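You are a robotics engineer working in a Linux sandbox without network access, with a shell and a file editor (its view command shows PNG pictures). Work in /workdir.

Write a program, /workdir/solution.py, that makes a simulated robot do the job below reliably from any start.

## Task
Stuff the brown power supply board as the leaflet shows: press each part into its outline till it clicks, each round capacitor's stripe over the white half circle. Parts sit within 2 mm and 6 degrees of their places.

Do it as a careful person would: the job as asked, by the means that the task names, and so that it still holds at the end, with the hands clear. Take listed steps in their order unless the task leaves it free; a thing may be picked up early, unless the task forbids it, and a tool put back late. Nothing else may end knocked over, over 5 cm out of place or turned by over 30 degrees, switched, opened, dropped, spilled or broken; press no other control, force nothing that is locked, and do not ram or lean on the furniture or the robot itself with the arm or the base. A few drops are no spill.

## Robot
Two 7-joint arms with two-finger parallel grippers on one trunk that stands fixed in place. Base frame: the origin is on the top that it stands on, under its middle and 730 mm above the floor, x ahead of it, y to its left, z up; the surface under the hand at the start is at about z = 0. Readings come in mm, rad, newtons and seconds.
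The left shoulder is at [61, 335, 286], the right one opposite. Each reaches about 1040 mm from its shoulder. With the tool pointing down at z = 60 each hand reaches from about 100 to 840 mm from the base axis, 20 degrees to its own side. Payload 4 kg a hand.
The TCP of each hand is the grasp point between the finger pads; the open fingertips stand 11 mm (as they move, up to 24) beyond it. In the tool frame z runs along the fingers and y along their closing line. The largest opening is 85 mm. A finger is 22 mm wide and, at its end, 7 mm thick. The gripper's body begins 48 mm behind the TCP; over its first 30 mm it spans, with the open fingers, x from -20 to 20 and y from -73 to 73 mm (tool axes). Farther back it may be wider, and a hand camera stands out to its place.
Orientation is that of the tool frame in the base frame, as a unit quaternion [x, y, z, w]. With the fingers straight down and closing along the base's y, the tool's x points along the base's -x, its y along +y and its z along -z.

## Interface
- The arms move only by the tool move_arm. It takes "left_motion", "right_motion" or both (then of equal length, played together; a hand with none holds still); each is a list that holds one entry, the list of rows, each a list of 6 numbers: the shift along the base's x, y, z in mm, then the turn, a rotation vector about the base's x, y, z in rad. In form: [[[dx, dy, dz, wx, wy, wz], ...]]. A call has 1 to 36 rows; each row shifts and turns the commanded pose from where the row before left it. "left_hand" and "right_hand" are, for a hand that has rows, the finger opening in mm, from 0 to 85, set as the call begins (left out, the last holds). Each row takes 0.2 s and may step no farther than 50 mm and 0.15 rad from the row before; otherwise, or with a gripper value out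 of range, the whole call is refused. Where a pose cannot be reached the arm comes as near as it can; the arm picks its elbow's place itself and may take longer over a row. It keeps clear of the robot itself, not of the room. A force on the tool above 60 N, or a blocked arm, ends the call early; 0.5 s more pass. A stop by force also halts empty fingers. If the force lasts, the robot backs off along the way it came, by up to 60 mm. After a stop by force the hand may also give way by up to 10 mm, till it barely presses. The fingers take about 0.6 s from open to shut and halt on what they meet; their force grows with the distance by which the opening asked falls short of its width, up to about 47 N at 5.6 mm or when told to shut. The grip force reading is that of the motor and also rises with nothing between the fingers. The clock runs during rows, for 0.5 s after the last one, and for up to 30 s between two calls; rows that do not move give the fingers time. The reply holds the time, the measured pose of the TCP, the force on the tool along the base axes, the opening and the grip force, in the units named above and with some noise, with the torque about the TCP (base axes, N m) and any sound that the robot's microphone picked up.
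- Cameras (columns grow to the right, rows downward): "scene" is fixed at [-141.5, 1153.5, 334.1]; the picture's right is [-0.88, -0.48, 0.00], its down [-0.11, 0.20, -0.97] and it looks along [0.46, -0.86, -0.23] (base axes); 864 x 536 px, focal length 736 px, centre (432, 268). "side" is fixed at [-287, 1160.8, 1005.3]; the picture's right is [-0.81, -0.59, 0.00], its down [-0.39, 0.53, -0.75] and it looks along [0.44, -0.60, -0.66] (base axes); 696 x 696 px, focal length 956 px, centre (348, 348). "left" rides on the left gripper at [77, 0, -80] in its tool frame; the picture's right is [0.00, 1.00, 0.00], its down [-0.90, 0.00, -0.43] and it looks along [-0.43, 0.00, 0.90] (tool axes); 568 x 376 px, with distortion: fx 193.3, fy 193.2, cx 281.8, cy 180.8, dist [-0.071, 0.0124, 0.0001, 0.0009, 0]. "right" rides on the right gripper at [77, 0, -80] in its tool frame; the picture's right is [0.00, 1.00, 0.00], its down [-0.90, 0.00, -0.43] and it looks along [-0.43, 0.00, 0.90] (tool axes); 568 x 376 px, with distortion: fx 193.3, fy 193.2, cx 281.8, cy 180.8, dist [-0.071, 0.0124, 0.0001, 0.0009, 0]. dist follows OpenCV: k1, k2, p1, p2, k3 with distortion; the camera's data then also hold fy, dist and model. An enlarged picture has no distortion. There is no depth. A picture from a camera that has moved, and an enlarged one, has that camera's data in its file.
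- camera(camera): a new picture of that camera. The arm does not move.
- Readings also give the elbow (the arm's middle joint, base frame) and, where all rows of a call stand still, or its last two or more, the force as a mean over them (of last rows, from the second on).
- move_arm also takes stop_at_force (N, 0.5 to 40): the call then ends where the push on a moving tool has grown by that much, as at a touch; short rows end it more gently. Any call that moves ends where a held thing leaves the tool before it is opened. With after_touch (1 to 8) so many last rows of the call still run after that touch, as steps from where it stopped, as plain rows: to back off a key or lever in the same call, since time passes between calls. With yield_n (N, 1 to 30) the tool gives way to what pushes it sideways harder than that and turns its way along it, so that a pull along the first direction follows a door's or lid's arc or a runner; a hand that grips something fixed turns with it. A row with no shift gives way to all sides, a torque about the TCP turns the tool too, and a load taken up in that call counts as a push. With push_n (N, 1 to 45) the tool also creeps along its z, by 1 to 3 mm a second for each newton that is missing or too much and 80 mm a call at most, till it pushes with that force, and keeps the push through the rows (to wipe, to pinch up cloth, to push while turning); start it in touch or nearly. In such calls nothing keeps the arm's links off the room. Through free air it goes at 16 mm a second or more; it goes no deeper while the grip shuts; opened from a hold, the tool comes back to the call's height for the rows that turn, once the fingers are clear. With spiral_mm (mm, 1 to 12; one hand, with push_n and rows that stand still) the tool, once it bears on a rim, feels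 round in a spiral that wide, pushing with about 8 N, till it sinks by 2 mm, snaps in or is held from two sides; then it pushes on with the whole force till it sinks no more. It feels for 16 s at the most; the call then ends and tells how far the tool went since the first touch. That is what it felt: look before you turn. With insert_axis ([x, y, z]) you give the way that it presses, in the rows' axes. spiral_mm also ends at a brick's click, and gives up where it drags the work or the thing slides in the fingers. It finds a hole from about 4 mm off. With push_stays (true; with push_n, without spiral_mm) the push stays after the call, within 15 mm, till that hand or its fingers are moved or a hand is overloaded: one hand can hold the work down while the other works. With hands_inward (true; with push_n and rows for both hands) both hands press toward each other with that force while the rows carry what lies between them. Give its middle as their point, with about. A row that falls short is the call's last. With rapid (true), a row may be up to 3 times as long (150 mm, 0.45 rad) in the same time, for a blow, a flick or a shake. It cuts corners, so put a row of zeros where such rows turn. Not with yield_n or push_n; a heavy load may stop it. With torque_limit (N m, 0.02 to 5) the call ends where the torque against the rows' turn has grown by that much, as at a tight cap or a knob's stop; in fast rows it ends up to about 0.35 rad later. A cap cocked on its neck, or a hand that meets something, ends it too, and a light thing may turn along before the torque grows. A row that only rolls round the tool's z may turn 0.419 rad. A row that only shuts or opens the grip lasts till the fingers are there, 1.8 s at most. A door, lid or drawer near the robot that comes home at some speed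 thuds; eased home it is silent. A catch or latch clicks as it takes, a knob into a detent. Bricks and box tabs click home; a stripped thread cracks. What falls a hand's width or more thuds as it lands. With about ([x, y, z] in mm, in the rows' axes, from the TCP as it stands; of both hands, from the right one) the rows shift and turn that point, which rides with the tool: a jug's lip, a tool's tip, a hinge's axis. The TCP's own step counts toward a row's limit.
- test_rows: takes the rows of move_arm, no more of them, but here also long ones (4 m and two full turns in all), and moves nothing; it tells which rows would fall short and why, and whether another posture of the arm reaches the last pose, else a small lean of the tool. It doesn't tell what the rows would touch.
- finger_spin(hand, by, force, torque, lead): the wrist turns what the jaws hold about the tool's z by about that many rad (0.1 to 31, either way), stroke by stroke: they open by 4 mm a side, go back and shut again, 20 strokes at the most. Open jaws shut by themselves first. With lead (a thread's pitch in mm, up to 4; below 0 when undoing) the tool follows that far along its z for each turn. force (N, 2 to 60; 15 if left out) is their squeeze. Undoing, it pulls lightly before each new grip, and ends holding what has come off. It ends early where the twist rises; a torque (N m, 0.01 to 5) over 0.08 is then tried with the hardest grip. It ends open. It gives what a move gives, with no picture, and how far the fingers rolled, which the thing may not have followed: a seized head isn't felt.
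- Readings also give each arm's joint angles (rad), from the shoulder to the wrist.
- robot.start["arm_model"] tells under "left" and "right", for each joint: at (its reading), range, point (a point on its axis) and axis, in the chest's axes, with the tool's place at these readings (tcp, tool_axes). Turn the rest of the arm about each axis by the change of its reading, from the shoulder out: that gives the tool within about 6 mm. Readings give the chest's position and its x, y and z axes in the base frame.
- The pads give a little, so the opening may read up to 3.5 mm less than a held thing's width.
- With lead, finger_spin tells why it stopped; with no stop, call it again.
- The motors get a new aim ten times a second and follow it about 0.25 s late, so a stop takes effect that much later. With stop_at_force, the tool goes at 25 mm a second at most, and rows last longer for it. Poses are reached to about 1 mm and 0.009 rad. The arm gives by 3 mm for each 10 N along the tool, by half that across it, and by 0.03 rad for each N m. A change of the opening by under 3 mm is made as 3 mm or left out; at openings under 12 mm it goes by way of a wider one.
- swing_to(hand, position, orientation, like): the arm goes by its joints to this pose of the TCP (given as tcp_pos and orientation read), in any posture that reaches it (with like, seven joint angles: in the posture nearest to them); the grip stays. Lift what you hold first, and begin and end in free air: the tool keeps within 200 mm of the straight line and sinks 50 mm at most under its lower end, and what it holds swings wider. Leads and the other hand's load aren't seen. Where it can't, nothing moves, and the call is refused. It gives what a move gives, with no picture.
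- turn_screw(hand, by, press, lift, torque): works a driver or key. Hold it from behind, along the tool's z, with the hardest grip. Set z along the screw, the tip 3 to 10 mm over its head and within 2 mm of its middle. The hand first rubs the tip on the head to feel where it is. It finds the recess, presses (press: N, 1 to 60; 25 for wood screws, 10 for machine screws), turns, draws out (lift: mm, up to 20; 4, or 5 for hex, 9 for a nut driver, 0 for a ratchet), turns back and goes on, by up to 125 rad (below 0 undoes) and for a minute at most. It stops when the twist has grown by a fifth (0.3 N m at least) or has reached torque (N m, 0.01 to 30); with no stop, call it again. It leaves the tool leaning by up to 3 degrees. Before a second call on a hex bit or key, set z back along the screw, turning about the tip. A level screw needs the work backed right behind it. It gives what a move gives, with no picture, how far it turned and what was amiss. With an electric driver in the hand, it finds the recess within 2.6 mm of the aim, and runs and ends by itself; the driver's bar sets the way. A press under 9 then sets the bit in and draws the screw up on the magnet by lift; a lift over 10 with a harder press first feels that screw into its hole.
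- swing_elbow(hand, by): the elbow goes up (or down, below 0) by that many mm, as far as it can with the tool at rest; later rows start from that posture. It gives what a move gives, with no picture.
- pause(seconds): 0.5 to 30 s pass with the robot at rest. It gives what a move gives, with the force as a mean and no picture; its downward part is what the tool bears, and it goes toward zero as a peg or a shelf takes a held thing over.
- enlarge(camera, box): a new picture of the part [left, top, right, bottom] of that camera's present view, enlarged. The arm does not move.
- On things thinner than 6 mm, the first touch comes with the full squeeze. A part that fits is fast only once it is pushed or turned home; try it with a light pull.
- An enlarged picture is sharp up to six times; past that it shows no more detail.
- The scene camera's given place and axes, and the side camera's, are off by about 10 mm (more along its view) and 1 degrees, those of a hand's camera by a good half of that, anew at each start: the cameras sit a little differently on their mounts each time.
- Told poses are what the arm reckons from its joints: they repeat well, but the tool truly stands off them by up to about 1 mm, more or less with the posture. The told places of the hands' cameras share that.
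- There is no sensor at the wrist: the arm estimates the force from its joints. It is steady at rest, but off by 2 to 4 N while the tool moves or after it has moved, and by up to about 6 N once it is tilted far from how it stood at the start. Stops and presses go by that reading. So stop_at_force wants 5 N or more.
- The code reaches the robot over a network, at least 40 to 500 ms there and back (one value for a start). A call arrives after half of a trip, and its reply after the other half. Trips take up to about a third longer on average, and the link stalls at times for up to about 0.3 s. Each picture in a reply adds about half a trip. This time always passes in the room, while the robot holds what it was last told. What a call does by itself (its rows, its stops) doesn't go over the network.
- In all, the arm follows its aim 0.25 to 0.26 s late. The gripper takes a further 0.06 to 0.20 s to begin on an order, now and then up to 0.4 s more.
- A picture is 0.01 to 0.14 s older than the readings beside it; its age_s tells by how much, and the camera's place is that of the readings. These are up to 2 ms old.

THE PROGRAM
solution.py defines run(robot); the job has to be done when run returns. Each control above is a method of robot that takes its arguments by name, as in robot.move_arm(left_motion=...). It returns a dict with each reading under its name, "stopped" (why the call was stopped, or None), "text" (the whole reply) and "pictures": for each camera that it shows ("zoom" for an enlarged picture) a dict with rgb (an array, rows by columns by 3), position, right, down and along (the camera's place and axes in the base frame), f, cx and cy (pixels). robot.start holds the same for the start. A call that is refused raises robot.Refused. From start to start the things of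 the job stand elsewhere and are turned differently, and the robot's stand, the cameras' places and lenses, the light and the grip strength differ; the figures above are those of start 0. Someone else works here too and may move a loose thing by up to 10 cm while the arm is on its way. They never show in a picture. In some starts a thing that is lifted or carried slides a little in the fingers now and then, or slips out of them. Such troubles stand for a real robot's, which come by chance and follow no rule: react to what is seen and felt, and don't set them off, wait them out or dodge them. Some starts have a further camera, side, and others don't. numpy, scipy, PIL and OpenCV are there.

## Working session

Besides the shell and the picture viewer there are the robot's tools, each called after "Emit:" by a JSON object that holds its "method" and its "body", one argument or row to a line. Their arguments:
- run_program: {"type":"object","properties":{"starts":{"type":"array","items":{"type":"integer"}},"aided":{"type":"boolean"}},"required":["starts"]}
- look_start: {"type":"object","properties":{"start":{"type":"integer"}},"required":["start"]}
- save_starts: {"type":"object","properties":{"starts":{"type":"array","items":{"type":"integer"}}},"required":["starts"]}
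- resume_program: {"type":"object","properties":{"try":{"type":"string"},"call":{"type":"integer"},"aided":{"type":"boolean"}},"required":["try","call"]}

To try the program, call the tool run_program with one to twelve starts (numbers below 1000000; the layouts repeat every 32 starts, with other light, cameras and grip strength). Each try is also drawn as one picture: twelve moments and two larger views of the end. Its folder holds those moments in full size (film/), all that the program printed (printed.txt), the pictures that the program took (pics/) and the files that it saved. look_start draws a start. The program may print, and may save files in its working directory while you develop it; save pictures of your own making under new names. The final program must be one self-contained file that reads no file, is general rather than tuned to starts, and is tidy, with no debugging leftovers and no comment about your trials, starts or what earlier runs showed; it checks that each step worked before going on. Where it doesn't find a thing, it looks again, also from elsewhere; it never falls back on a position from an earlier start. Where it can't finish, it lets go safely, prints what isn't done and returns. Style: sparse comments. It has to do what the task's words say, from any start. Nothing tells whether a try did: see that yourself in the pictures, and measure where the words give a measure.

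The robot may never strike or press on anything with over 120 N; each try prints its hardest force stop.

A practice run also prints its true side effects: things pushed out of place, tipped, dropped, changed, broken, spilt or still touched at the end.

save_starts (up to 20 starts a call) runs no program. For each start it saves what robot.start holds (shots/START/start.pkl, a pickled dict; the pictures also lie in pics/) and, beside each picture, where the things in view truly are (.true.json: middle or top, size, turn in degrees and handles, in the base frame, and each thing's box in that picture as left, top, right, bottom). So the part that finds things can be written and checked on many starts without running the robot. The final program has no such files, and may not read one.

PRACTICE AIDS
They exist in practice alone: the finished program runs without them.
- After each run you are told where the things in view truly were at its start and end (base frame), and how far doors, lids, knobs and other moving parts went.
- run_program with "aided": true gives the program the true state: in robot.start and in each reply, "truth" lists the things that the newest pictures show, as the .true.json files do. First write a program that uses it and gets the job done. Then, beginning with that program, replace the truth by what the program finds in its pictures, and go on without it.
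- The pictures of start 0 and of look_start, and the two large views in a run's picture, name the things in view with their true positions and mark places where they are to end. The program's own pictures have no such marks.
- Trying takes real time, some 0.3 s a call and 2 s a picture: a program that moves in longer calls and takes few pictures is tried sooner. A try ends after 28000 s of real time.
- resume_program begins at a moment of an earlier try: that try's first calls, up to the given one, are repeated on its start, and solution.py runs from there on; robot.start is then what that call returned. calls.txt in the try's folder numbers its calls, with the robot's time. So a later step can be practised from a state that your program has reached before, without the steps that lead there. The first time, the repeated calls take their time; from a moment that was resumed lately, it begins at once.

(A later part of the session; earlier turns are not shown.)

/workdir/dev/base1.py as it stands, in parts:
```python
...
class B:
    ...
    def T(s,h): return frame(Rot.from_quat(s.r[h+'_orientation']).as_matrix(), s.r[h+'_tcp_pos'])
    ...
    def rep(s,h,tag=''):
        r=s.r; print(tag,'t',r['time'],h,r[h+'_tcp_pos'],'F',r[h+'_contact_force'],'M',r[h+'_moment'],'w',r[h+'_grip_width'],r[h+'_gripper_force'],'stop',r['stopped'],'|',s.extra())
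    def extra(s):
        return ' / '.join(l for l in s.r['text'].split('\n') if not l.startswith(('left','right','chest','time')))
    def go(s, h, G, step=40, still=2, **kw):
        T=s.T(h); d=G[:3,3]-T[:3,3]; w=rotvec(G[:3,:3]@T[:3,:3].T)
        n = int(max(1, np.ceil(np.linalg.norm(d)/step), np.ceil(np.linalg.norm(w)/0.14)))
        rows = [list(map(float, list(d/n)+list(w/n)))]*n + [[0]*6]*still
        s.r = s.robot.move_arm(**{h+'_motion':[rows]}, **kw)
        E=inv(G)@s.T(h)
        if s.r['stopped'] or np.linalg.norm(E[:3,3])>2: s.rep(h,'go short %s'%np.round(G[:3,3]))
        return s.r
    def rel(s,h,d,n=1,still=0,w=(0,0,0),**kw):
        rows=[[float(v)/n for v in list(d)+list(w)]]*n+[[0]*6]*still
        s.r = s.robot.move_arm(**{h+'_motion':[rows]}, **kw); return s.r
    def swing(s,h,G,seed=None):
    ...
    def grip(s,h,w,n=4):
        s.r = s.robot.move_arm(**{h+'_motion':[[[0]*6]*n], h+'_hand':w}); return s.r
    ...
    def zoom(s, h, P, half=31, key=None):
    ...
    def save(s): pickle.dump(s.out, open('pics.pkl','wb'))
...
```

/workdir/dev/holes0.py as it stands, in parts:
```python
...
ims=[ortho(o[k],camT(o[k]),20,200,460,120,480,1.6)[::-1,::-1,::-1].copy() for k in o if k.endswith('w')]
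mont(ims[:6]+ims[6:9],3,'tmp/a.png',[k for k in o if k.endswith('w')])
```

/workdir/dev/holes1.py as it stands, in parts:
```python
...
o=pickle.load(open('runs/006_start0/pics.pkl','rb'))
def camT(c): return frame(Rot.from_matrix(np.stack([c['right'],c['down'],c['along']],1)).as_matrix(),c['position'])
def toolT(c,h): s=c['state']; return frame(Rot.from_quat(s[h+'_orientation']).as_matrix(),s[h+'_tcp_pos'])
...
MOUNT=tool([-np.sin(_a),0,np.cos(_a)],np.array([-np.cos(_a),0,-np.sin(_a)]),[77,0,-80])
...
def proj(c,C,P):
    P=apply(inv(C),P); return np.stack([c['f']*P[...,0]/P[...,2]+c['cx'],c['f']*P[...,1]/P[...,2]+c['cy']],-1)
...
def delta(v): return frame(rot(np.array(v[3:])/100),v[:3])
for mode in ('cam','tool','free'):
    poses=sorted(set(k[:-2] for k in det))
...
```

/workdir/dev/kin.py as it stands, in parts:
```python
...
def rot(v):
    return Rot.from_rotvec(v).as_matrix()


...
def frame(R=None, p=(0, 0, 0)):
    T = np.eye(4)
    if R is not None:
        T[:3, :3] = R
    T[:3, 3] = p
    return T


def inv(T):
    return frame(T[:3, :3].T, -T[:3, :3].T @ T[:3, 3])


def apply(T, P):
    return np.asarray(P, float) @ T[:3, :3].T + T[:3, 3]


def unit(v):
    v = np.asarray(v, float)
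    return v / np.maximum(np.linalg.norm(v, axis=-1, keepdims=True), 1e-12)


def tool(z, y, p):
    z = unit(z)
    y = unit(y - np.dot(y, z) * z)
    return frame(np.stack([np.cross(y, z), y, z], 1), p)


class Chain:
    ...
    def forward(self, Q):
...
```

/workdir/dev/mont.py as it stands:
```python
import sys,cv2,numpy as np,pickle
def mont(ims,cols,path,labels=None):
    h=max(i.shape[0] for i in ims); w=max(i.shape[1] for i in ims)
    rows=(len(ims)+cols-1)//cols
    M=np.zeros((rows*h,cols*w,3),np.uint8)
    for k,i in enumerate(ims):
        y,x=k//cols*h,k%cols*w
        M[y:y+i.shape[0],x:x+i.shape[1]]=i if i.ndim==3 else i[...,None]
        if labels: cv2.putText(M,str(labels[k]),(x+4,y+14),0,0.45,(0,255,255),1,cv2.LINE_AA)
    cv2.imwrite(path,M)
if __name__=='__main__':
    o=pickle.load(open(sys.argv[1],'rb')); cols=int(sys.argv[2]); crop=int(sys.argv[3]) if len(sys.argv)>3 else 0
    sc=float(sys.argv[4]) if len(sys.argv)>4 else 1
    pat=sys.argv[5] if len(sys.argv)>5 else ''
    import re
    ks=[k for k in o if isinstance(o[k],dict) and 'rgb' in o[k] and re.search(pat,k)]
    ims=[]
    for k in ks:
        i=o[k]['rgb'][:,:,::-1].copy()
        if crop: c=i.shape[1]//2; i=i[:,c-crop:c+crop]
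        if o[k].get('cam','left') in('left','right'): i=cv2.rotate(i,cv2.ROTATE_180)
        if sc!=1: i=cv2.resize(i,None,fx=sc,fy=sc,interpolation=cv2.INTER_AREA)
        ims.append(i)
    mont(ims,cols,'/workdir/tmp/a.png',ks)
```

```bash
cd /workdir; cat >> dev/holes1.py <<'EOF'
P=P[(P[:,0]<450)]
d=np.linalg.norm(P[:,None]-P[None],axis=2)
sc=np.mean(d[(d>33.2)&(d<33.6)&(np.abs(P[:,None,0]-P[None,:,0])<.3)])/22.5; print('scale',sc)
P=(P-[315.4,317])/sc
a=np.polyfit(P[abs(P[:,0]-59)<.5,1],P[abs(P[:,0]-59)<.5,0],1)[0]; P=P@np.array([[1,a],[-a,1]])
print(P[np.lexsort((P[:,0],-P[:,1].round(-1)))].round(2).tolist())
Hfull=x[15:15+2*len(H)].reshape(-1,2); keep=Hfull[:,0]<450
Hb=((Hfull-[315.4,317])/sc)@np.array([[1,a],[-a,1]])
def res(x):
    E={'left':delta(x[:6]),'right':delta(x[6:12])}; Bd=delta(x[12:18]); P=apply(Bd,np.c_[Hb,np.zeros(len(Hb))])
    off=x[18:].reshape(-1,6); r=[]
    for k,i,uv in obs:
        c=o[k]; h=c['cam']; T=camT(c)@inv(MOUNT); T[:3,3]=toolT(c,h)[:3,3]
        f=off[poses.index(k[:-2])]; T[:3,3]+=f[:3]; T[:3,:3]=rot(f[3:]/100)@T[:3,:3]
        r.append((proj(c,T@E[h]@MOUNT,P[i])-uv)[keep[i]].ravel()/0.2)
    r.append((off/([0.3]*3+[0.05]*3)).ravel())
    return np.concatenate(r)
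s=least_squares(res,np.r_[np.zeros(12),330,300,22,0,0,0,np.zeros(6*len(poses))],loss='soft_l1'); x=s.x
print('rms',0.2*np.sqrt(np.mean(res(x)**2)),0.2*np.median(abs(res(x))),x[:18].round(2)); print(x[18:].reshape(-1,6).round(2))
pickle.dump(dict(left=delta(x[:6])@MOUNT,right=delta(x[6:12])@MOUNT,board=delta(x[12:18])),open('tmp/cal0.pkl','wb'))
c=o['left 0 w']; T=camT(c)@inv(MOUNT); T[:3,3]=toolT(c,'left')[:3,3]; C=T@delta(x[:6])@MOUNT
s_=4; X,Y=np.meshgrid(np.arange(120,-120,-1/s_),np.arange(160,-160,-1/s_),indexing='ij')
acc=np.zeros(X.shape+(3,)); n=np.zeros(X.shape+(1,))
for k in ['left 0 w']+['left %d %d'%(i,j) for i in(0,) for j in range(4)]:
    c=o[k]; T=camT(c)@inv(MOUNT); T[:3,3]=toolT(c,'left')[:3,3]; C=T@delta(x[:6])@MOUNT
    uv=proj(c,C,apply(delta(x[12:18]),np.stack([X,Y,0*X],-1))).astype('f4')
    im=cv2.remap(c['rgb'],uv[...,0],uv[...,1],cv2.INTER_CUBIC); m=cv2.erode((im.sum(2)>0).astype('u1'),np.ones((9,9)))[...,None]*(0.01 if k.endswith('w') else 1); acc+=im*m; n+=m
im=(acc/np.maximum(n,1e-6))[...,::-1].astype('u1').copy()
for g in range(-160,161,20):
    cv2.line(im,(int((160-g)*s_),0),(int((160-g)*s_),12),(0,0,255)); cv2.putText(im,str(g),(int((160-g)*s_),24),0,.4,(0,0,255))
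    cv2.line(im,(0,int((120-g)*s_)),(12,int((120-g)*s_)),(0,0,255)); cv2.putText(im,str(g),(14,int((120-g)*s_)),0,.4,(0,0,255))
cv2.imwrite('tmp/a.png',im)
EOF
sed -i "s/for mode in ('cam','tool','free')/for mode in ('tool',)/" dev/holes1.py; python3 dev/holes1.py | sed -n '/scale/,$p'
```

```text
scale 1.4901682402091037Traceback (most recent call last):
  File "/workdir/dev/holes1.py", line 83, in <module>
    a=np.polyfit(P[abs(P[:,0]-59)<.5,1],P[abs(P[:,0]-59)<.5,0],1)[0]; P=P@np.array([[1,a],[-a,1]])
      ~~~~~~~~~~^^^^^^^^^^^^^^^^^^^^^^^^^^^^^^^^^^^^^^^^^^^^^^^^^
    raise TypeError("expected non-empty vector for x")
TypeError: expected non-empty vector for x
```

View /workdir/tmp/a.png

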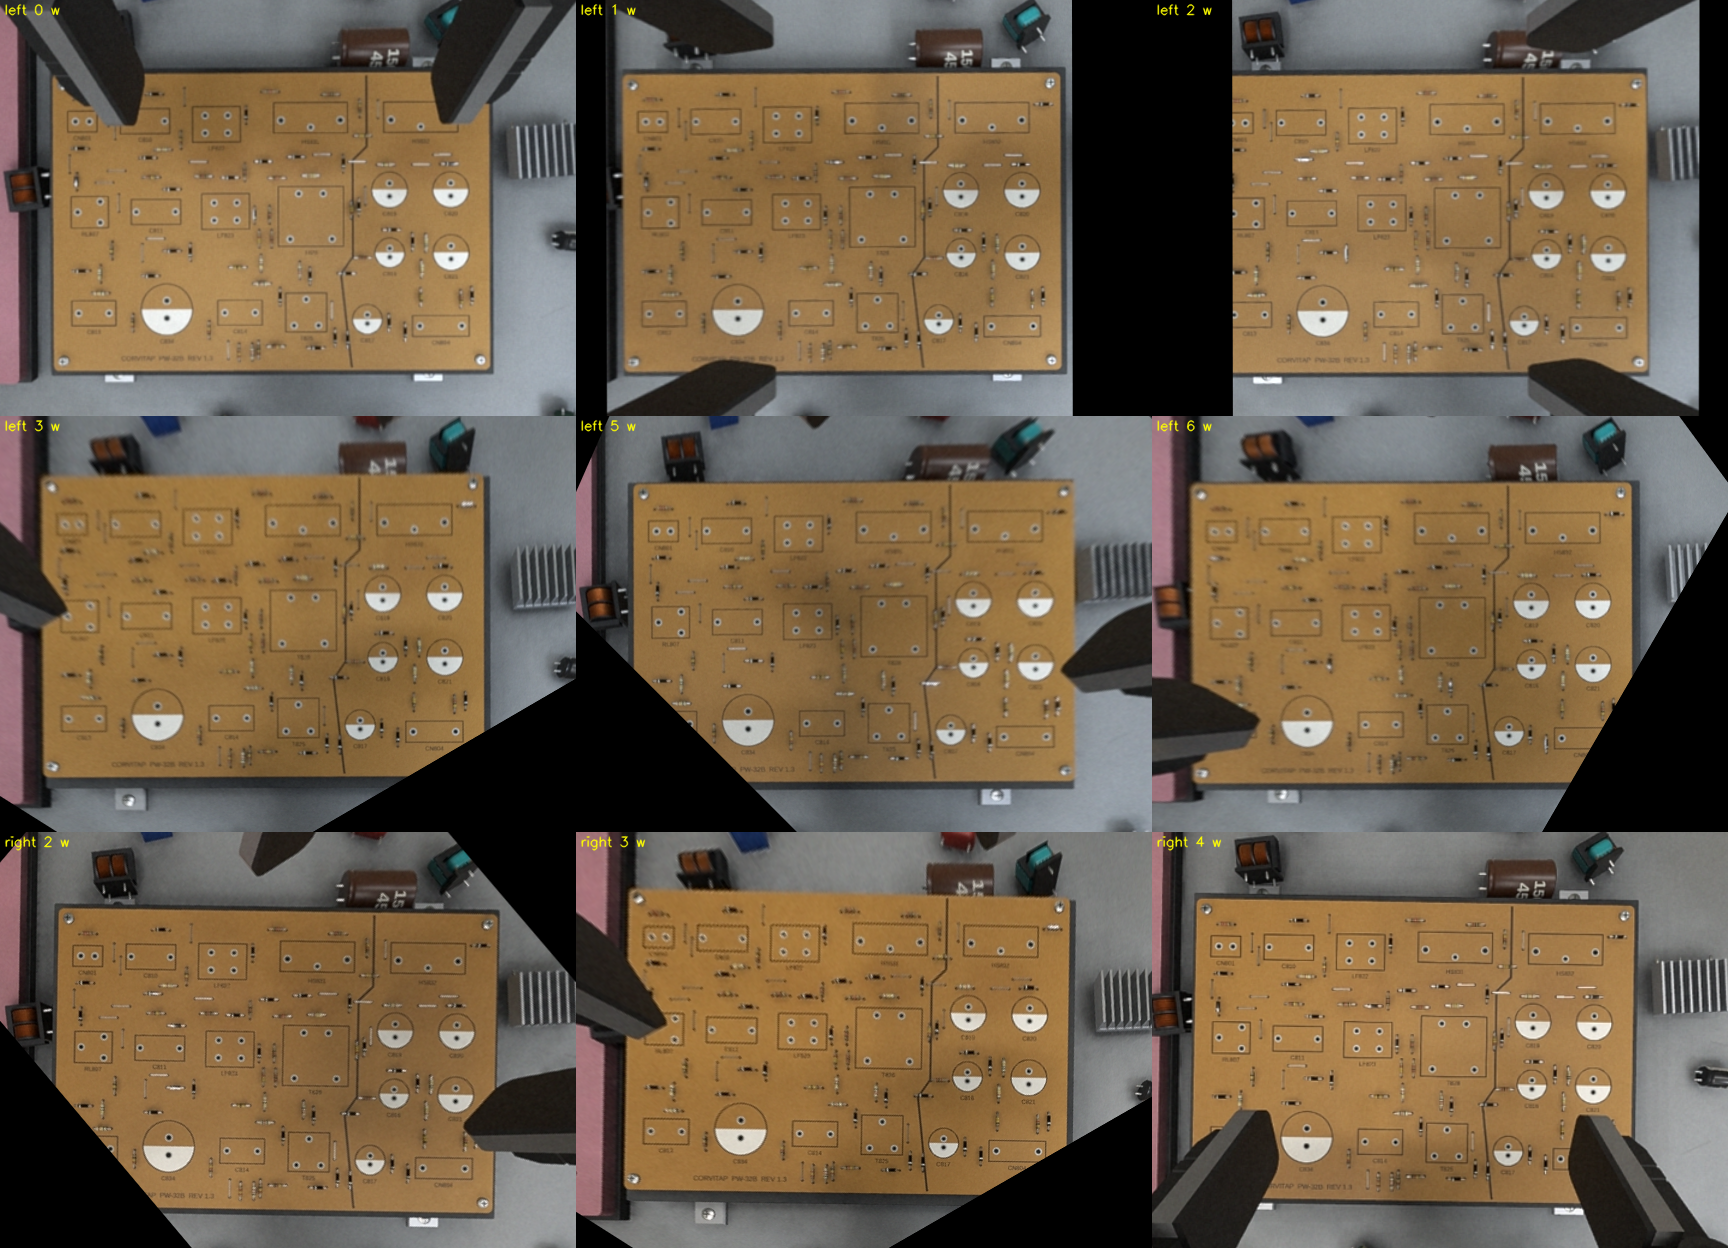

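```bash
cd /workdir; sed -i "s/for mode in ('tool',)/for mode in ('free',)/; s/^sc=np.mean.*/sc=1.481; print('scale')/" dev/holes1.py; python3 dev/holes1.py | sed -n '/scale/,$p'
```

```text
scale
[[-51.01, 109.21], [6.97, 109.49], [58.95, 110.5], [0.97, 96.48], [12.97, 96.48], [58.95, 102.5], [-51.02, 91.76], [6.97, 75.76], [58.96, 81.76], [-54.04, 58.48], [-44.04, 58.48], [58.95, 59.21], [6.97, 53.2], [51.96, 35.98], [61.96, 35.98], [-51.01, 25.19], [1.97, 30.97], [11.97, 30.96], [1.97, 17.98], [11.97, 17.97], [51.94, 22.99], [61.96, 22.99], [-51.0, 7.74], [-58.5, -14.5], [-9.02, -12.49], [58.94, -7.49], [-43.5, -21.49], [16.98, -17.49], [54.95, -24.47], [-58.49, -28.47], [16.98, -31.47], [-9.01, -36.46], [58.94, -41.46], [-57.48, -56.46], [-52.49, -56.46], [-19.5, -69.46], [-14.5, -69.46], [15.27, -69.45], [22.71, -69.45], [58.96, -70.46], [-58.99, -86.47], [54.95, -87.44], [-20.72, -104.46], [-13.27, -104.45], [15.26, -104.44], [22.71, -104.44], [58.95, -104.45], [-58.98, -110.47]]
rms 0.09480007015651924 0.0445815511588421 [ -3.27  -0.12   7.3   -0.28   0.19   0.33  -6.     5.08   7.83   0.48   0.22  -1.6  319.83 311.14  30.38  -0.23   0.01   0.03]
[[-0.04  0.13  0.06  0.04 -0.03 -0.03]
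 [-0.1  -0.   -0.18 -0.01 -0.01 -0.05]
 [ 0.3   0.29  0.07  0.01 -0.   -0.03]
 [ 0.14 -0.1   0.01 -0.03 -0.01  0.01]
 [ 0.11 -0.13  0.03 -0.01 -0.01  0.05]
 [ 0.4  -0.12  0.07 -0.02 -0.01  0.02]
 [-0.1   0.01 -0.02 -0.01  0.01 -0.02]
 [-0.14  0.   -0.02  0.02  0.03  0.  ]
 [-0.19  0.09 -0.13  0.02  0.01  0.03]
 [ 0.01 -0.09  0.05 -0.    0.01  0.  ]
 [-0.21 -0.01  0.02  0.01  0.01  0.  ]]
```

View /workdir/tmp/a.png

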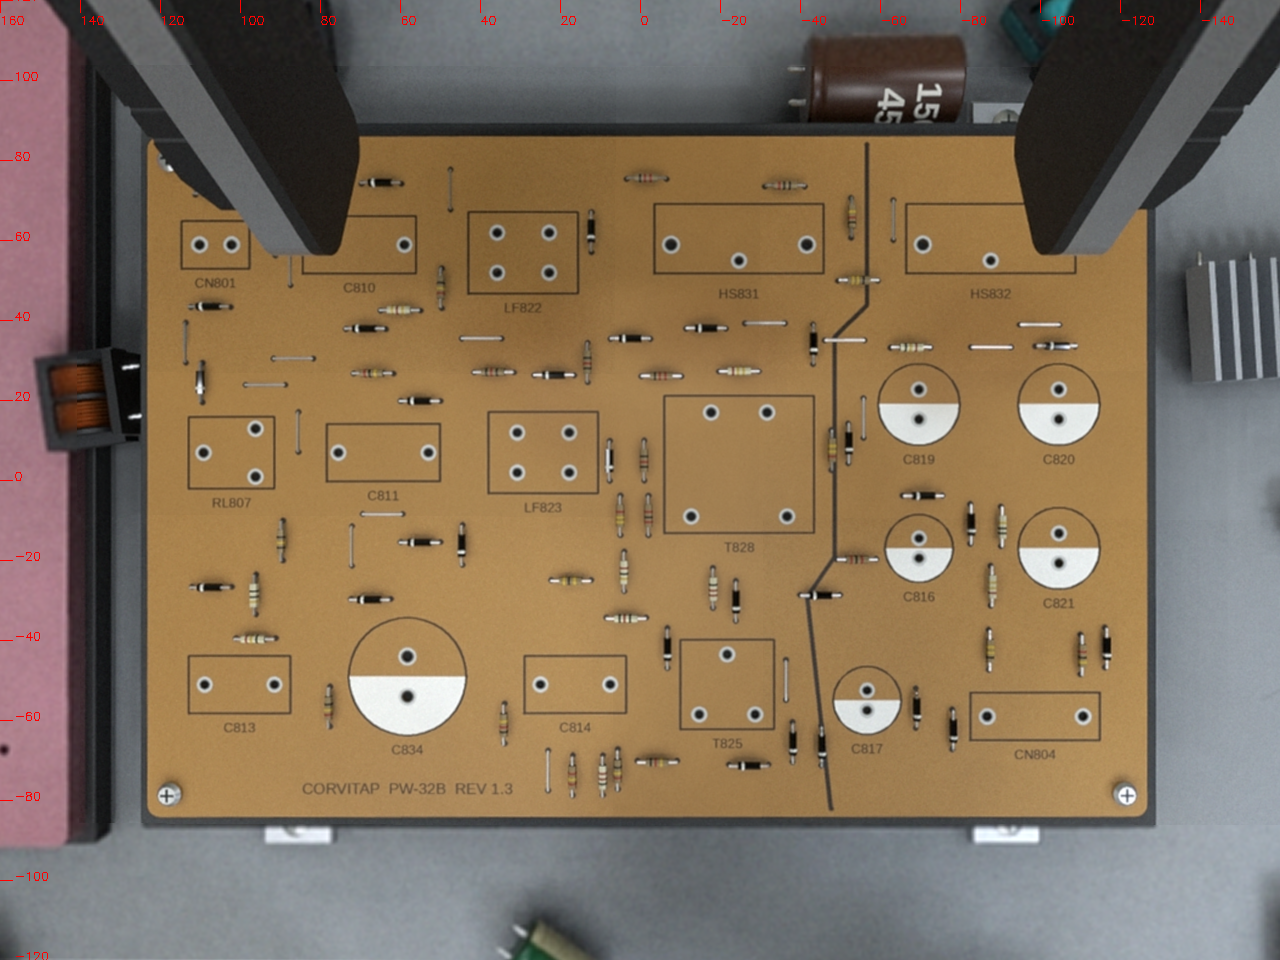

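```bash
cd /workdir; cat > dev/base2.py <<'EOF'
BOARD=frame(rot([0,0,0.0003]),[320.83,309.64,30.38])@frame(rot([0,0,-np.pi/2]))
def tip(w): return 11+np.sqrt(57.5**2-(37-(85.4-w)/2)**2)-44
def lying(c,yaw,H):
    a=np.radians(yaw); x=np.array([np.cos(a),np.sin(a),0]); y=np.array([0,0,1.]); z=np.cross(x,y)
    return frame(np.stack([x,y,z],1),np.array(c)-z*(H/2-5))
def shift(x=0,y=0,z=0): return frame(None,[x,y,z])
def up(T,z): return shift(z=z)@T
def handover(b,P,W,Tk,Hb,name,hold=5.,depth=1.,HP=(330,-40,100),deep=None):
    GR=tool([0,-1,0],np.array([1.,0,0]),[0,-Tk/2+depth+tip(W),hold-11])
    if GR[2,0]>0: GR=GR@frame(rot([0,0,np.pi]))
    G=P@GR
    b.grip('right',W+12,1)
    b.swing('right',up(G,80))
    b.go('right',up(G,15)); b.go('right',G,step=8); b.rep('right','at')
    b.zoom('right',P[:3,3],45,name+' pre')
    b.grip('right',0); b.rep('right','gripped')
    b.go('right',up(G,80))
    a=np.radians(50); zR=np.array([0,np.sin(a),-np.cos(a)]); Z=np.array([0,np.cos(a),np.sin(a)])
    PH=frame(np.stack([np.cross(-zR,Z),-zR,Z],1),HP)
    b.swing('right',PH@GR)
    b.go('right',PH@GR)
    GL=tool([0,0,-1],np.array([0,-1.,0]),[0,0,(deep or hold+1)+tip(Tk)])
    b.grip('left',Tk+8,1)
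    b.swing('left',PH@shift(z=50)@GL)
    b.go('left',PH@shift(z=20)@GL)
    b.zoom('right',HP,45,name+' R0'); b.zoom('left',HP,45,name+' L0')
    b.go('left',PH@GL,step=5); b.rep('left','in')
    b.grip('left',0); b.rep('left','closed'); b.rep('right')
    b.zoom('right',HP,45,name+' R1'); b.zoom('left',HP,45,name+' L1')
    b.zoom('scene',HP,60,name+' S1')
    b.grip('right',W+14); b.rep('left','released')
    b.zoom('right',HP,45,name+' R2'); b.zoom('left',HP,45,name+' L2')
    b.go('right',PH@shift(y=60)@GR)
    return GL
EOF
cat dev/kin.py dev/base1.py dev/base2.py > solution.py; cat >> solution.py <<'EOF'
def run(robot):
    b=B(robot)
    try:
        GL=handover(b,lying([471,91,5],161,16),14,10,11,'sh')
        S=BOARD@shift(-108,58)
        b.go('left',up(b.T('left'),40))
        b.swing('left',up(S@GL,50))
        b.go('left',up(S@GL,9)); b.go('left',up(S@GL,9))
        b.zoom('left',S[:3,3],45,'above')
        for i in range(14):
            b.rel('left',[0,0,-1],still=3); b.rep('left','d%d'%i)
            if b.r['left_contact_force'][2]>35: break
        b.zoom('left',S[:3,3],45,'in')
        b.rel('left',[0,0,5],still=3); b.rep('left','pull')
        b.grip('left',20); b.rel('left',[0,0,30],still=3)
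        c=b.zoom('left',S[:3,3],45,'after'); print(c['truth'][0], S[:3,3])
    finally:
        b.save()
EOF
```

```text
(no output)
```

Emit:
{"method": "run_program", "body": {
  "starts": [0],
  "aided": true
}}

```text
start 0: the program ran to its end; ended at 77 s after 47 calls; force stops 0; side effects: none; picture: runs/007_start0/film.png
truly, at the start (base frame, mm): short white header middle [471.0, 91.0, 5.0], turned 161.0 degrees; long cream header middle [501.0, 638.0, 5.0], turned -60.0 degrees; blue relay middle [475.0, 388.0, 8.0], turned -77.0 degrees; yellow block capacitor middle [44.0, 121.0, 6.0], turned 131.0 degrees; yellow block capacitor middle [159.0, 610.0, 6.0], turned -60.0 degrees; red dipped capacitor middle [571.0, 512.0, 6.0], turned 27.0 degrees; red dipped capacitor middle [474.0, 250.0, 6.0], turned 77.0 degrees; black round capacitor middle [658.0, -79.0, 6.0], turned 160.0 degrees; black round capacitor middle [307.0, 121.0, 6.0], turned 84.0 degrees; green round capacitor middle [184.0, 338.0, 8.0], turned 54.0 degrees; green round capacitor middle [520.0, 492.0, 8.0], turned 177.0 degrees; green round capacitor middle [186.0, 123.0, 8.0], turned 1.0 degrees; copper line choke middle [341.0, 456.0, 17.0], turned -172.0 degrees; copper line choke middle [438.0, 411.0, 9.0], turned 97.0 degrees; small teal transformer middle [444.0, 198.0, 10.0], turned 122.0 degrees; large yellow transformer middle [146.0, 224.0, 17.0], turned 108.0 degrees
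truly, at the end (base frame, mm): short white header middle [369.0, 401.0, 35.0], turned -77.0 degrees; long cream header middle [501.0, 638.0, 5.0], turned -60.0 degrees; blue relay middle [475.0, 388.0, 8.0], turned -77.0 degrees; yellow block capacitor middle [44.0, 121.0, 6.0], turned 131.0 degrees; yellow block capacitor middle [159.0, 610.0, 6.0], turned -60.0 degrees; red dipped capacitor middle [571.0, 512.0, 6.0], turned 27.0 degrees; red dipped capacitor middle [474.0, 250.0, 6.0], turned 77.0 degrees; black round capacitor middle [307.0, 121.0, 6.0], turned 84.0 degrees; green round capacitor middle [184.0, 338.0, 8.0], turned 54.0 degrees; green round capacitor middle [520.0, 492.0, 8.0], turned 177.0 degrees; green round capacitor middle [186.0, 123.0, 8.0], turned 1.0 degrees; copper line choke middle [341.0, 456.0, 17.0], turned -172.0 degrees; copper line choke middle [438.0, 411.0, 9.0], turned 97.0 degrees; small teal transformer middle [444.0, 198.0, 10.0], turned 122.0 degrees; large yellow transformer middle [146.0, 224.0, 17.0], turned 108.0 degrees; finned heat sink middle [365.0, 139.0, 8.0], turned -86.0 degrees
0.1 stop None | 
closed t 30.3 left [331.0, -19.9, 123.1] F [-1.2, 0.4, 1.2] M [0.09, -0.12, -0.01] w 9.6 46.8 stop None | 
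 t 30.3 right [329.8, -59.8, 108.6] F [-0.9, -2.0, 1.4] M [-0.01, 0.28, -0.31] w 14.4 47.0 stop None | 
released t 34.2 left [330.9, -20.2, 123.4] F [-0.1, -0.1, 0.5] M [-0.05, 0.05, -0.05] w 9.6 46.7 stop None | 
REFUSED left [379. 418. 111.] True [ 1.93 -0.94  1.64  2.2  -2.07 -1.17 -2.43] it found no way there; nothing moved
go short [379. 418.  70.] t 43.2 left [378.7, 417.6, 70.3] F [-0.3, -1.1, 0.4] M [0.12, -0.07, 0.06] w 0.0 34.3 stop stopped in row 15 (left hand): the held thing left the tool; the commanded pose is now the measured one | stopped in row 15 (left hand): the held thing left the tool; the commanded pose is now the measured one
d0 t 47.2 left [378.9, 417.7, 69.0] F [0.1, -0.8, 0.9] M [0.0, 0.03, -0.02] w 0.0 34.4 stop None | 
d1 t 48.9 left [378.7, 417.5, 68.2] F [0.1, -0.8, 1.0] M [0.04, 0.03, -0.06] w 0.0 34.1 stop None | 
d2 t 50.6 left [378.8, 417.6, 67.2] F [-0.4, -0.6, 0.8] M [0.08, -0.04, -0.01] w 0.0 34.1 stop None | 
d3 t 52.3 left [378.9, 417.6, 66.1] F [-0.4, -0.7, 1.0] M [0.09, -0.1, -0.02] w 0.0 34.3 stop None | 
d4 t 54.1 left [378.9, 417.4, 65.1] F [0.0, -0.5, 0.8] M [0.0, -0.04, 0.07] w 0.0 34.5 stop None | 
d5 t 55.9 left [378.8, 417.6, 64.2] F [-0.1, -0.9, 0.9] M [0.06, -0.05, 0.15] w 0.0 34.2 stop None | 
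d6 t 57.6 left [378.9, 417.6, 63.1] F [0.1, -0.8, 1.5] M [-0.02, 0.07, 0.07] w 0.0 34.8 stop None | 
d7 t 59.4 left [378.9, 417.6, 63.1] F [-0.2, -1.0, 3.5] M [-0.03, 0.05, 0.08] w 0.0 34.6 stop None | 
d8 t 61.1 left [379.0, 417.6, 63.0] F [-0.7, -1.1, 6.1] M [-0.06, 0.1, 0.07] w 0.0 34.5 stop None | 
d9 t 62.8 left [379.0, 417.7, 62.9] F [-1.2, -1.3, 8.7] M [-0.09, 0.1, 0.06] w 0.0 34.2 stop None | 
d10 t 64.6 left [379.2, 417.7, 62.8] F [-1.5, -1.4, 11.2] M [-0.13, 0.11, 0.06] w 0.0 34.4 stop None | 
d11 t 66.3 left [379.5, 417.8, 62.8] F [-1.7, -1.3, 13.5] M [-0.18, 0.14, 0.07] w 0.0 34.1 stop None | 
d12 t 68.0 left [379.6, 417.9, 62.7] F [-1.9, -1.3, 16.2] M [-0.21, 0.06, 0.09] w 0.0 34.3 stop None | 
d13 t 69.8 left [379.5, 417.8, 62.7] F [-2.3, -1.0, 18.4] M [-0.22, 0.07, 0.07] w 0.0 34.4 stop None | 
pull t 72.1 left [379.1, 417.7, 63.0] F [-0.9, -1.0, 6.7] M [-0.16, 0.11, 0.11] w 0.0 34.0 stop None | 
{'name': 'short white header', 'centre': [369.0, 401.0, 35.0], 'size': [14.0, 10.0, 16.0], 'yaw': -77.0, 'tilt': 90, 'foot_top_z': [30.0, 40.0]} [378.79759739 417.65739514  30.38      ]
```

```bash
cd /workdir; head -12 runs/007_start0/printed.txt; python3 dev/mont.py runs/007_start0/pics.pkl 4 220
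```

```text
swing right [468.  82. 105.] dq 1.14 dt 4.1 real 1.7 err [ 0.2 -0.6  0.2] [-0.002  0.003  0.002] q [ 0.332  1.087 -1.084  1.241  0.935  1.328  3.011] qerr 0.027 None 
at t 8.7 right [468.3, 83.0, 25.8] F [0.4, -0.4, -0.5] M [-0.09, 0.03, -0.01] w 26.0 0.0 stop None | 
gripped t 11.5 right [468.2, 82.9, 25.9] F [0.3, -0.3, -0.4] M [-0.09, 0.03, -0.01] w 14.4 46.5 stop None | 
REFUSED right [330. -60. 109.] True [-0.63  1.09 -1.16  2.41  2.25  0.11  2.35] it found no way there; nothing moved
swing left [330.  12. 162.] dq 1.25 dt 4.6 real 3.0 err [-0.1  0.2  0.2] [ 0.004 -0.002  0.001] q [ 0.916  0.419  0.656  2.32  -1.443  0.915 -2.267] qerr 0.058 None 
in t 28.3 left [331.0, -20.2, 123.3] F [-1.1, -0.4, 1.3] M [0.19, -0.27, 0.04] w 18.4 0.1 stop None | 
closed t 30.3 left [331.0, -19.9, 123.1] F [-1.2, 0.4, 1.2] M [0.09, -0.12, -0.01] w 9.6 46.8 stop None | 
 t 30.3 right [329.8, -59.8, 108.6] F [-0.9, -2.0, 1.4] M [-0.01, 0.28, -0.31] w 14.4 47.0 stop None | 
released t 34.2 left [330.9, -20.2, 123.4] F [-0.1, -0.1, 0.5] M [-0.05, 0.05, -0.05] w 9.6 46.7 stop None | 
REFUSED left [379. 418. 111.] True [ 1.93 -0.94  1.64  2.2  -2.07 -1.17 -2.43] it found no way there; nothing moved
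go short [379. 418.  70.] t 43.2 left [378.7, 417.6, 70.3] F [-0.3, -1.1, 0.4] M [0.12, -0.07, 0.06] w 0.0 34.3 stop stopped in row 15 (left hand): the held thing left the tool; the commanded pose is now the measured one | stopped in row 15 (left hand): the held thing left the tool; the commanded pose is now the measured one
d0 t 47.2 left [378.9, 417.7, 69.0] F [0.1, -0.8, 0.9] M [0.0, 0.03, -0.02] w 0.0 34.4 stop None | 
```

View /workdir/tmp/a.png

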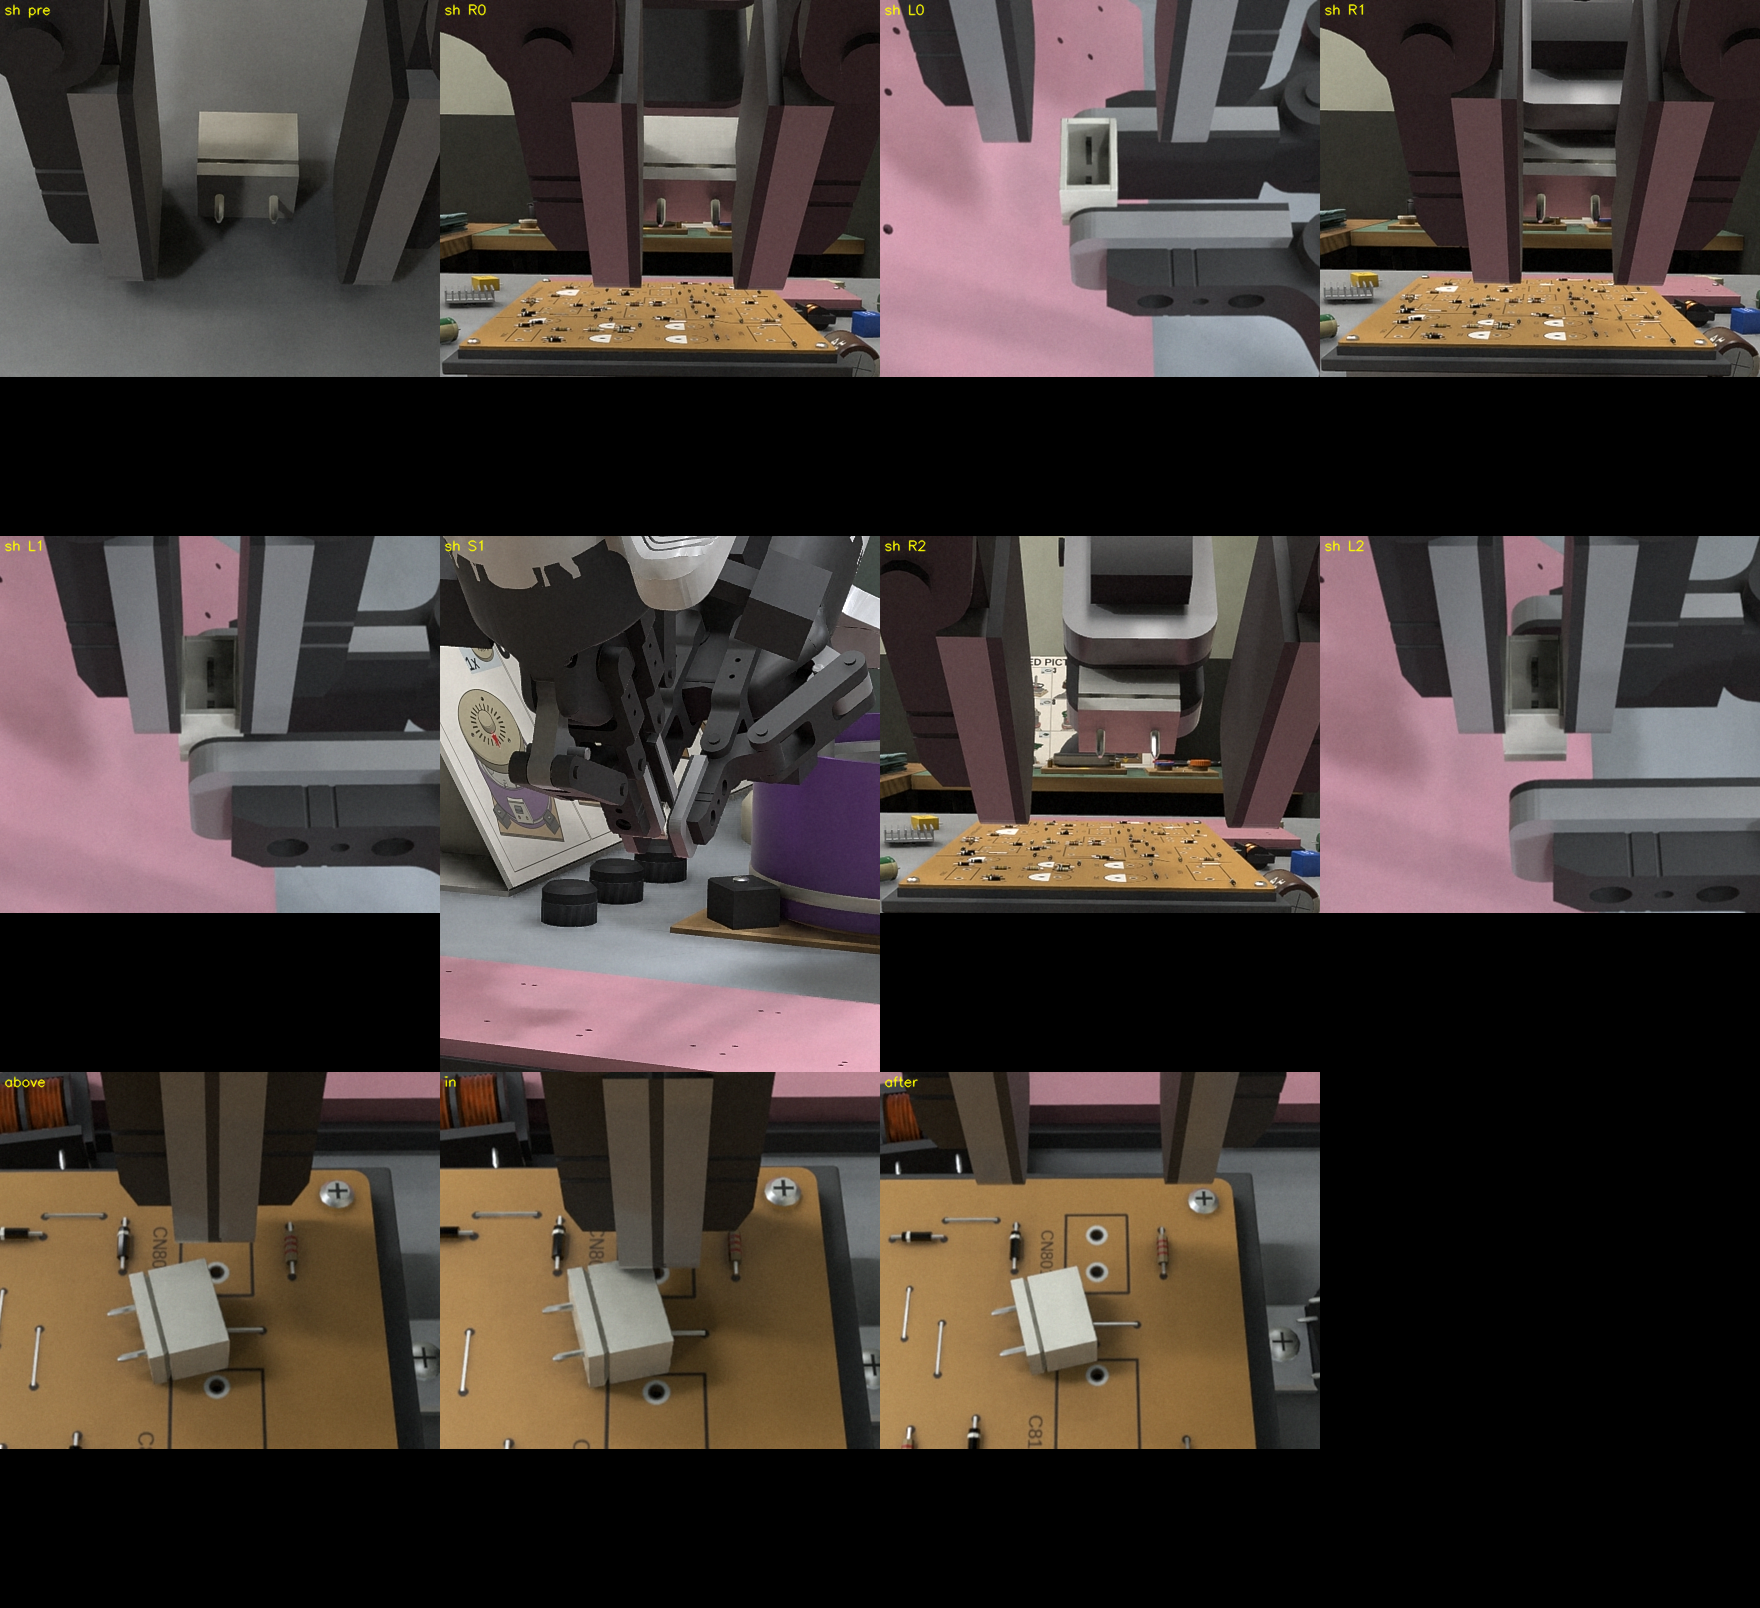

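```bash
cd /workdir; cat > dev/t1.py <<'EOF'
import sys; sys.path.insert(0,'dev')
from kin import *
import pickle
st=pickle.load(open('shots/0/start.pkl','rb'))
ch={h:Chain(st['arm_model'][h],np.array(st['chest position'])) for h in('left','right')}
def chk(h,a,b):
    Q=np.linspace(a,b,30); T,P,_=ch[h].forward(Q); p=T[:,:3,3]; d=unit(p[-1]-p[0]); s=np.clip((p-p[0])@d,0,np.linalg.norm(p[-1]-p[0]))
    print(h,'dev',np.linalg.norm(p-p[0]-s[:,None]*d,axis=1).max().round(),'sink',(min(p[0,2],p[-1,2])-p[:,2].min()).round(),p[0].round(),p[-1].round())
chk('right',[0.332,1.087,-1.084,1.241,0.935,1.328,3.011],[-0.63,1.09,-1.16,2.41,2.25,0.11,2.35])
chk('left',[0.916,0.419,0.656,2.32,-1.443,0.915,-2.267],[1.93,-0.94,1.64,2.2,-2.07,-1.17,-2.43])
chk('left',[-0.714,0.389,-1.211,2.295,0.588,0.792,1.189],[-0.342,0.187,0.848,1.667,2.995,-1.351,1.215])
chk('left',[1.436,0.998,1.829,2.258,-0.784,1.194,-0.778],[0.265,0.065,-0.122,2.471,0.283,0.525,1.99])
EOF
python3 dev/t1.py
python3 - <<'EOF'
s=open('/workdir/dev/base2.py').read()
s=s.replace("b.swing('right',PH@GR)\n","b.go('right',up(PH@GR,30))\n").replace("b.swing('left',PH@shift(z=50)@GL)","b.go('left',up(PH@shift(z=50)@GL,40),step=30);b.go('left',PH@shift(z=50)@GL)").replace("b.swing('right',up(G,80))","b.go('right',up(b.T('right'),30));b.swing('right',up(G,80)) or b.go('right',up(G,80))")
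s=s.replace("    b.zoom('scene',HP,60,name+' S1')\n","").replace("    b.zoom('right',P[:3,3],45,name+' pre')\n","").replace("    b.zoom('right',HP,45,name+' R1'); b.zoom('left',HP,45,name+' L1')\n","")
s+='''
def insert(b,S,GL,name,off=(0,0),fmax=32,release=True,W=10):
    G=S@shift(*off)@GL
    b.go('left',up(G,9),step=10); b.go('left',up(G,7))
    b.zoom('left',S[:3,3],45,name+' above')
    for i in range(22):
        b.rel('left',[0,0,-1],still=2); r=b.r
        print(name,off,i,(inv(S)@b.T('left')@inv(GL))[:3,3].round(1),r['left_contact_force'],r['left_grip_width'],b.extra())
        if b.r['left_contact_force'][2]>fmax or 'click' in r['text']: break
    b.zoom('left',S[:3,3],45,name+' in')
    return 'click' in r['text']
def over(b,S,GL):
    T=b.T('left'); b.go('left',up(T,50)); G=S@GL
    b.go('left',up(G,100),step=30); b.go('left',up(G,20),step=20)
def leave(b,S,name,w):
    for i in range(4):
        b.rel('left',[0,0,3],still=2); b.rep('left','pull')
        if b.r['left_contact_force'][2]<-2.5: break
    b.grip('left',w); b.rel('left',[0,0,30],still=3)
    c=b.zoom('left',S[:3,3],45,name+' after'); print([t for t in c['truth'] if np.linalg.norm(t['centre']-S[:3,3])<30], S[:3,3])
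    b.rel('left',[0,0,80],n=2)
'''
open('/workdir/dev/base2.py','w').write(s)
EOF
cat dev/kin.py dev/base1.py dev/base2.py > solution.py; cat >> solution.py <<'EOF'
def run(robot):
    b=B(robot)
    import os; print(os.getcwd(), os.path.exists('/workdir/shots/0/start.pkl'))
    try:
        GL=handover(b,lying([471,91,5],161,16),14,10,11,'sh')
        S=BOARD@shift(-108,58)
        over(b,S,GL)
        for off in [(0,2.5),(0,1.6),(0,0.8),(0,0)]:
            if insert(b,S,GL,'sh%s'%(off,),off,fmax=12 if off[1] else 40): break
            if (inv(S)@b.T('left')@inv(GL))[2,3]<3: 
                insert(b,S,GL,'sh%s'%(off,),off,fmax=40); break
            b.go('left',up(S@shift(*off)@GL,12))
        leave(b,S,'sh',18)
        GL=handover(b,lying([307,121,6.25],84+90,24),12.5,12.5,19,'bk',hold=8)
        S=BOARD@shift(68,-18)@frame(rot([0,0,-np.pi/2]))
        over(b,S,GL)
        insert(b,S,GL,'bk',fmax=40)
        leave(b,S,'bk',20)
    finally:
        b.save()
EOF
```

```text
right dev 137.0 sink 44.0 [469.  83. 106.] [332. -60. 109.]
left dev 279.0 sink 0.0 [330.  12. 161.] [378. 419. 112.]
left dev 346.0 sink 0.0 [317. 276. 146.] [250. 650. 320.]
left dev 99.0 sink 42.0 [330. 288. 149.] [293. 279. 142.]
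```

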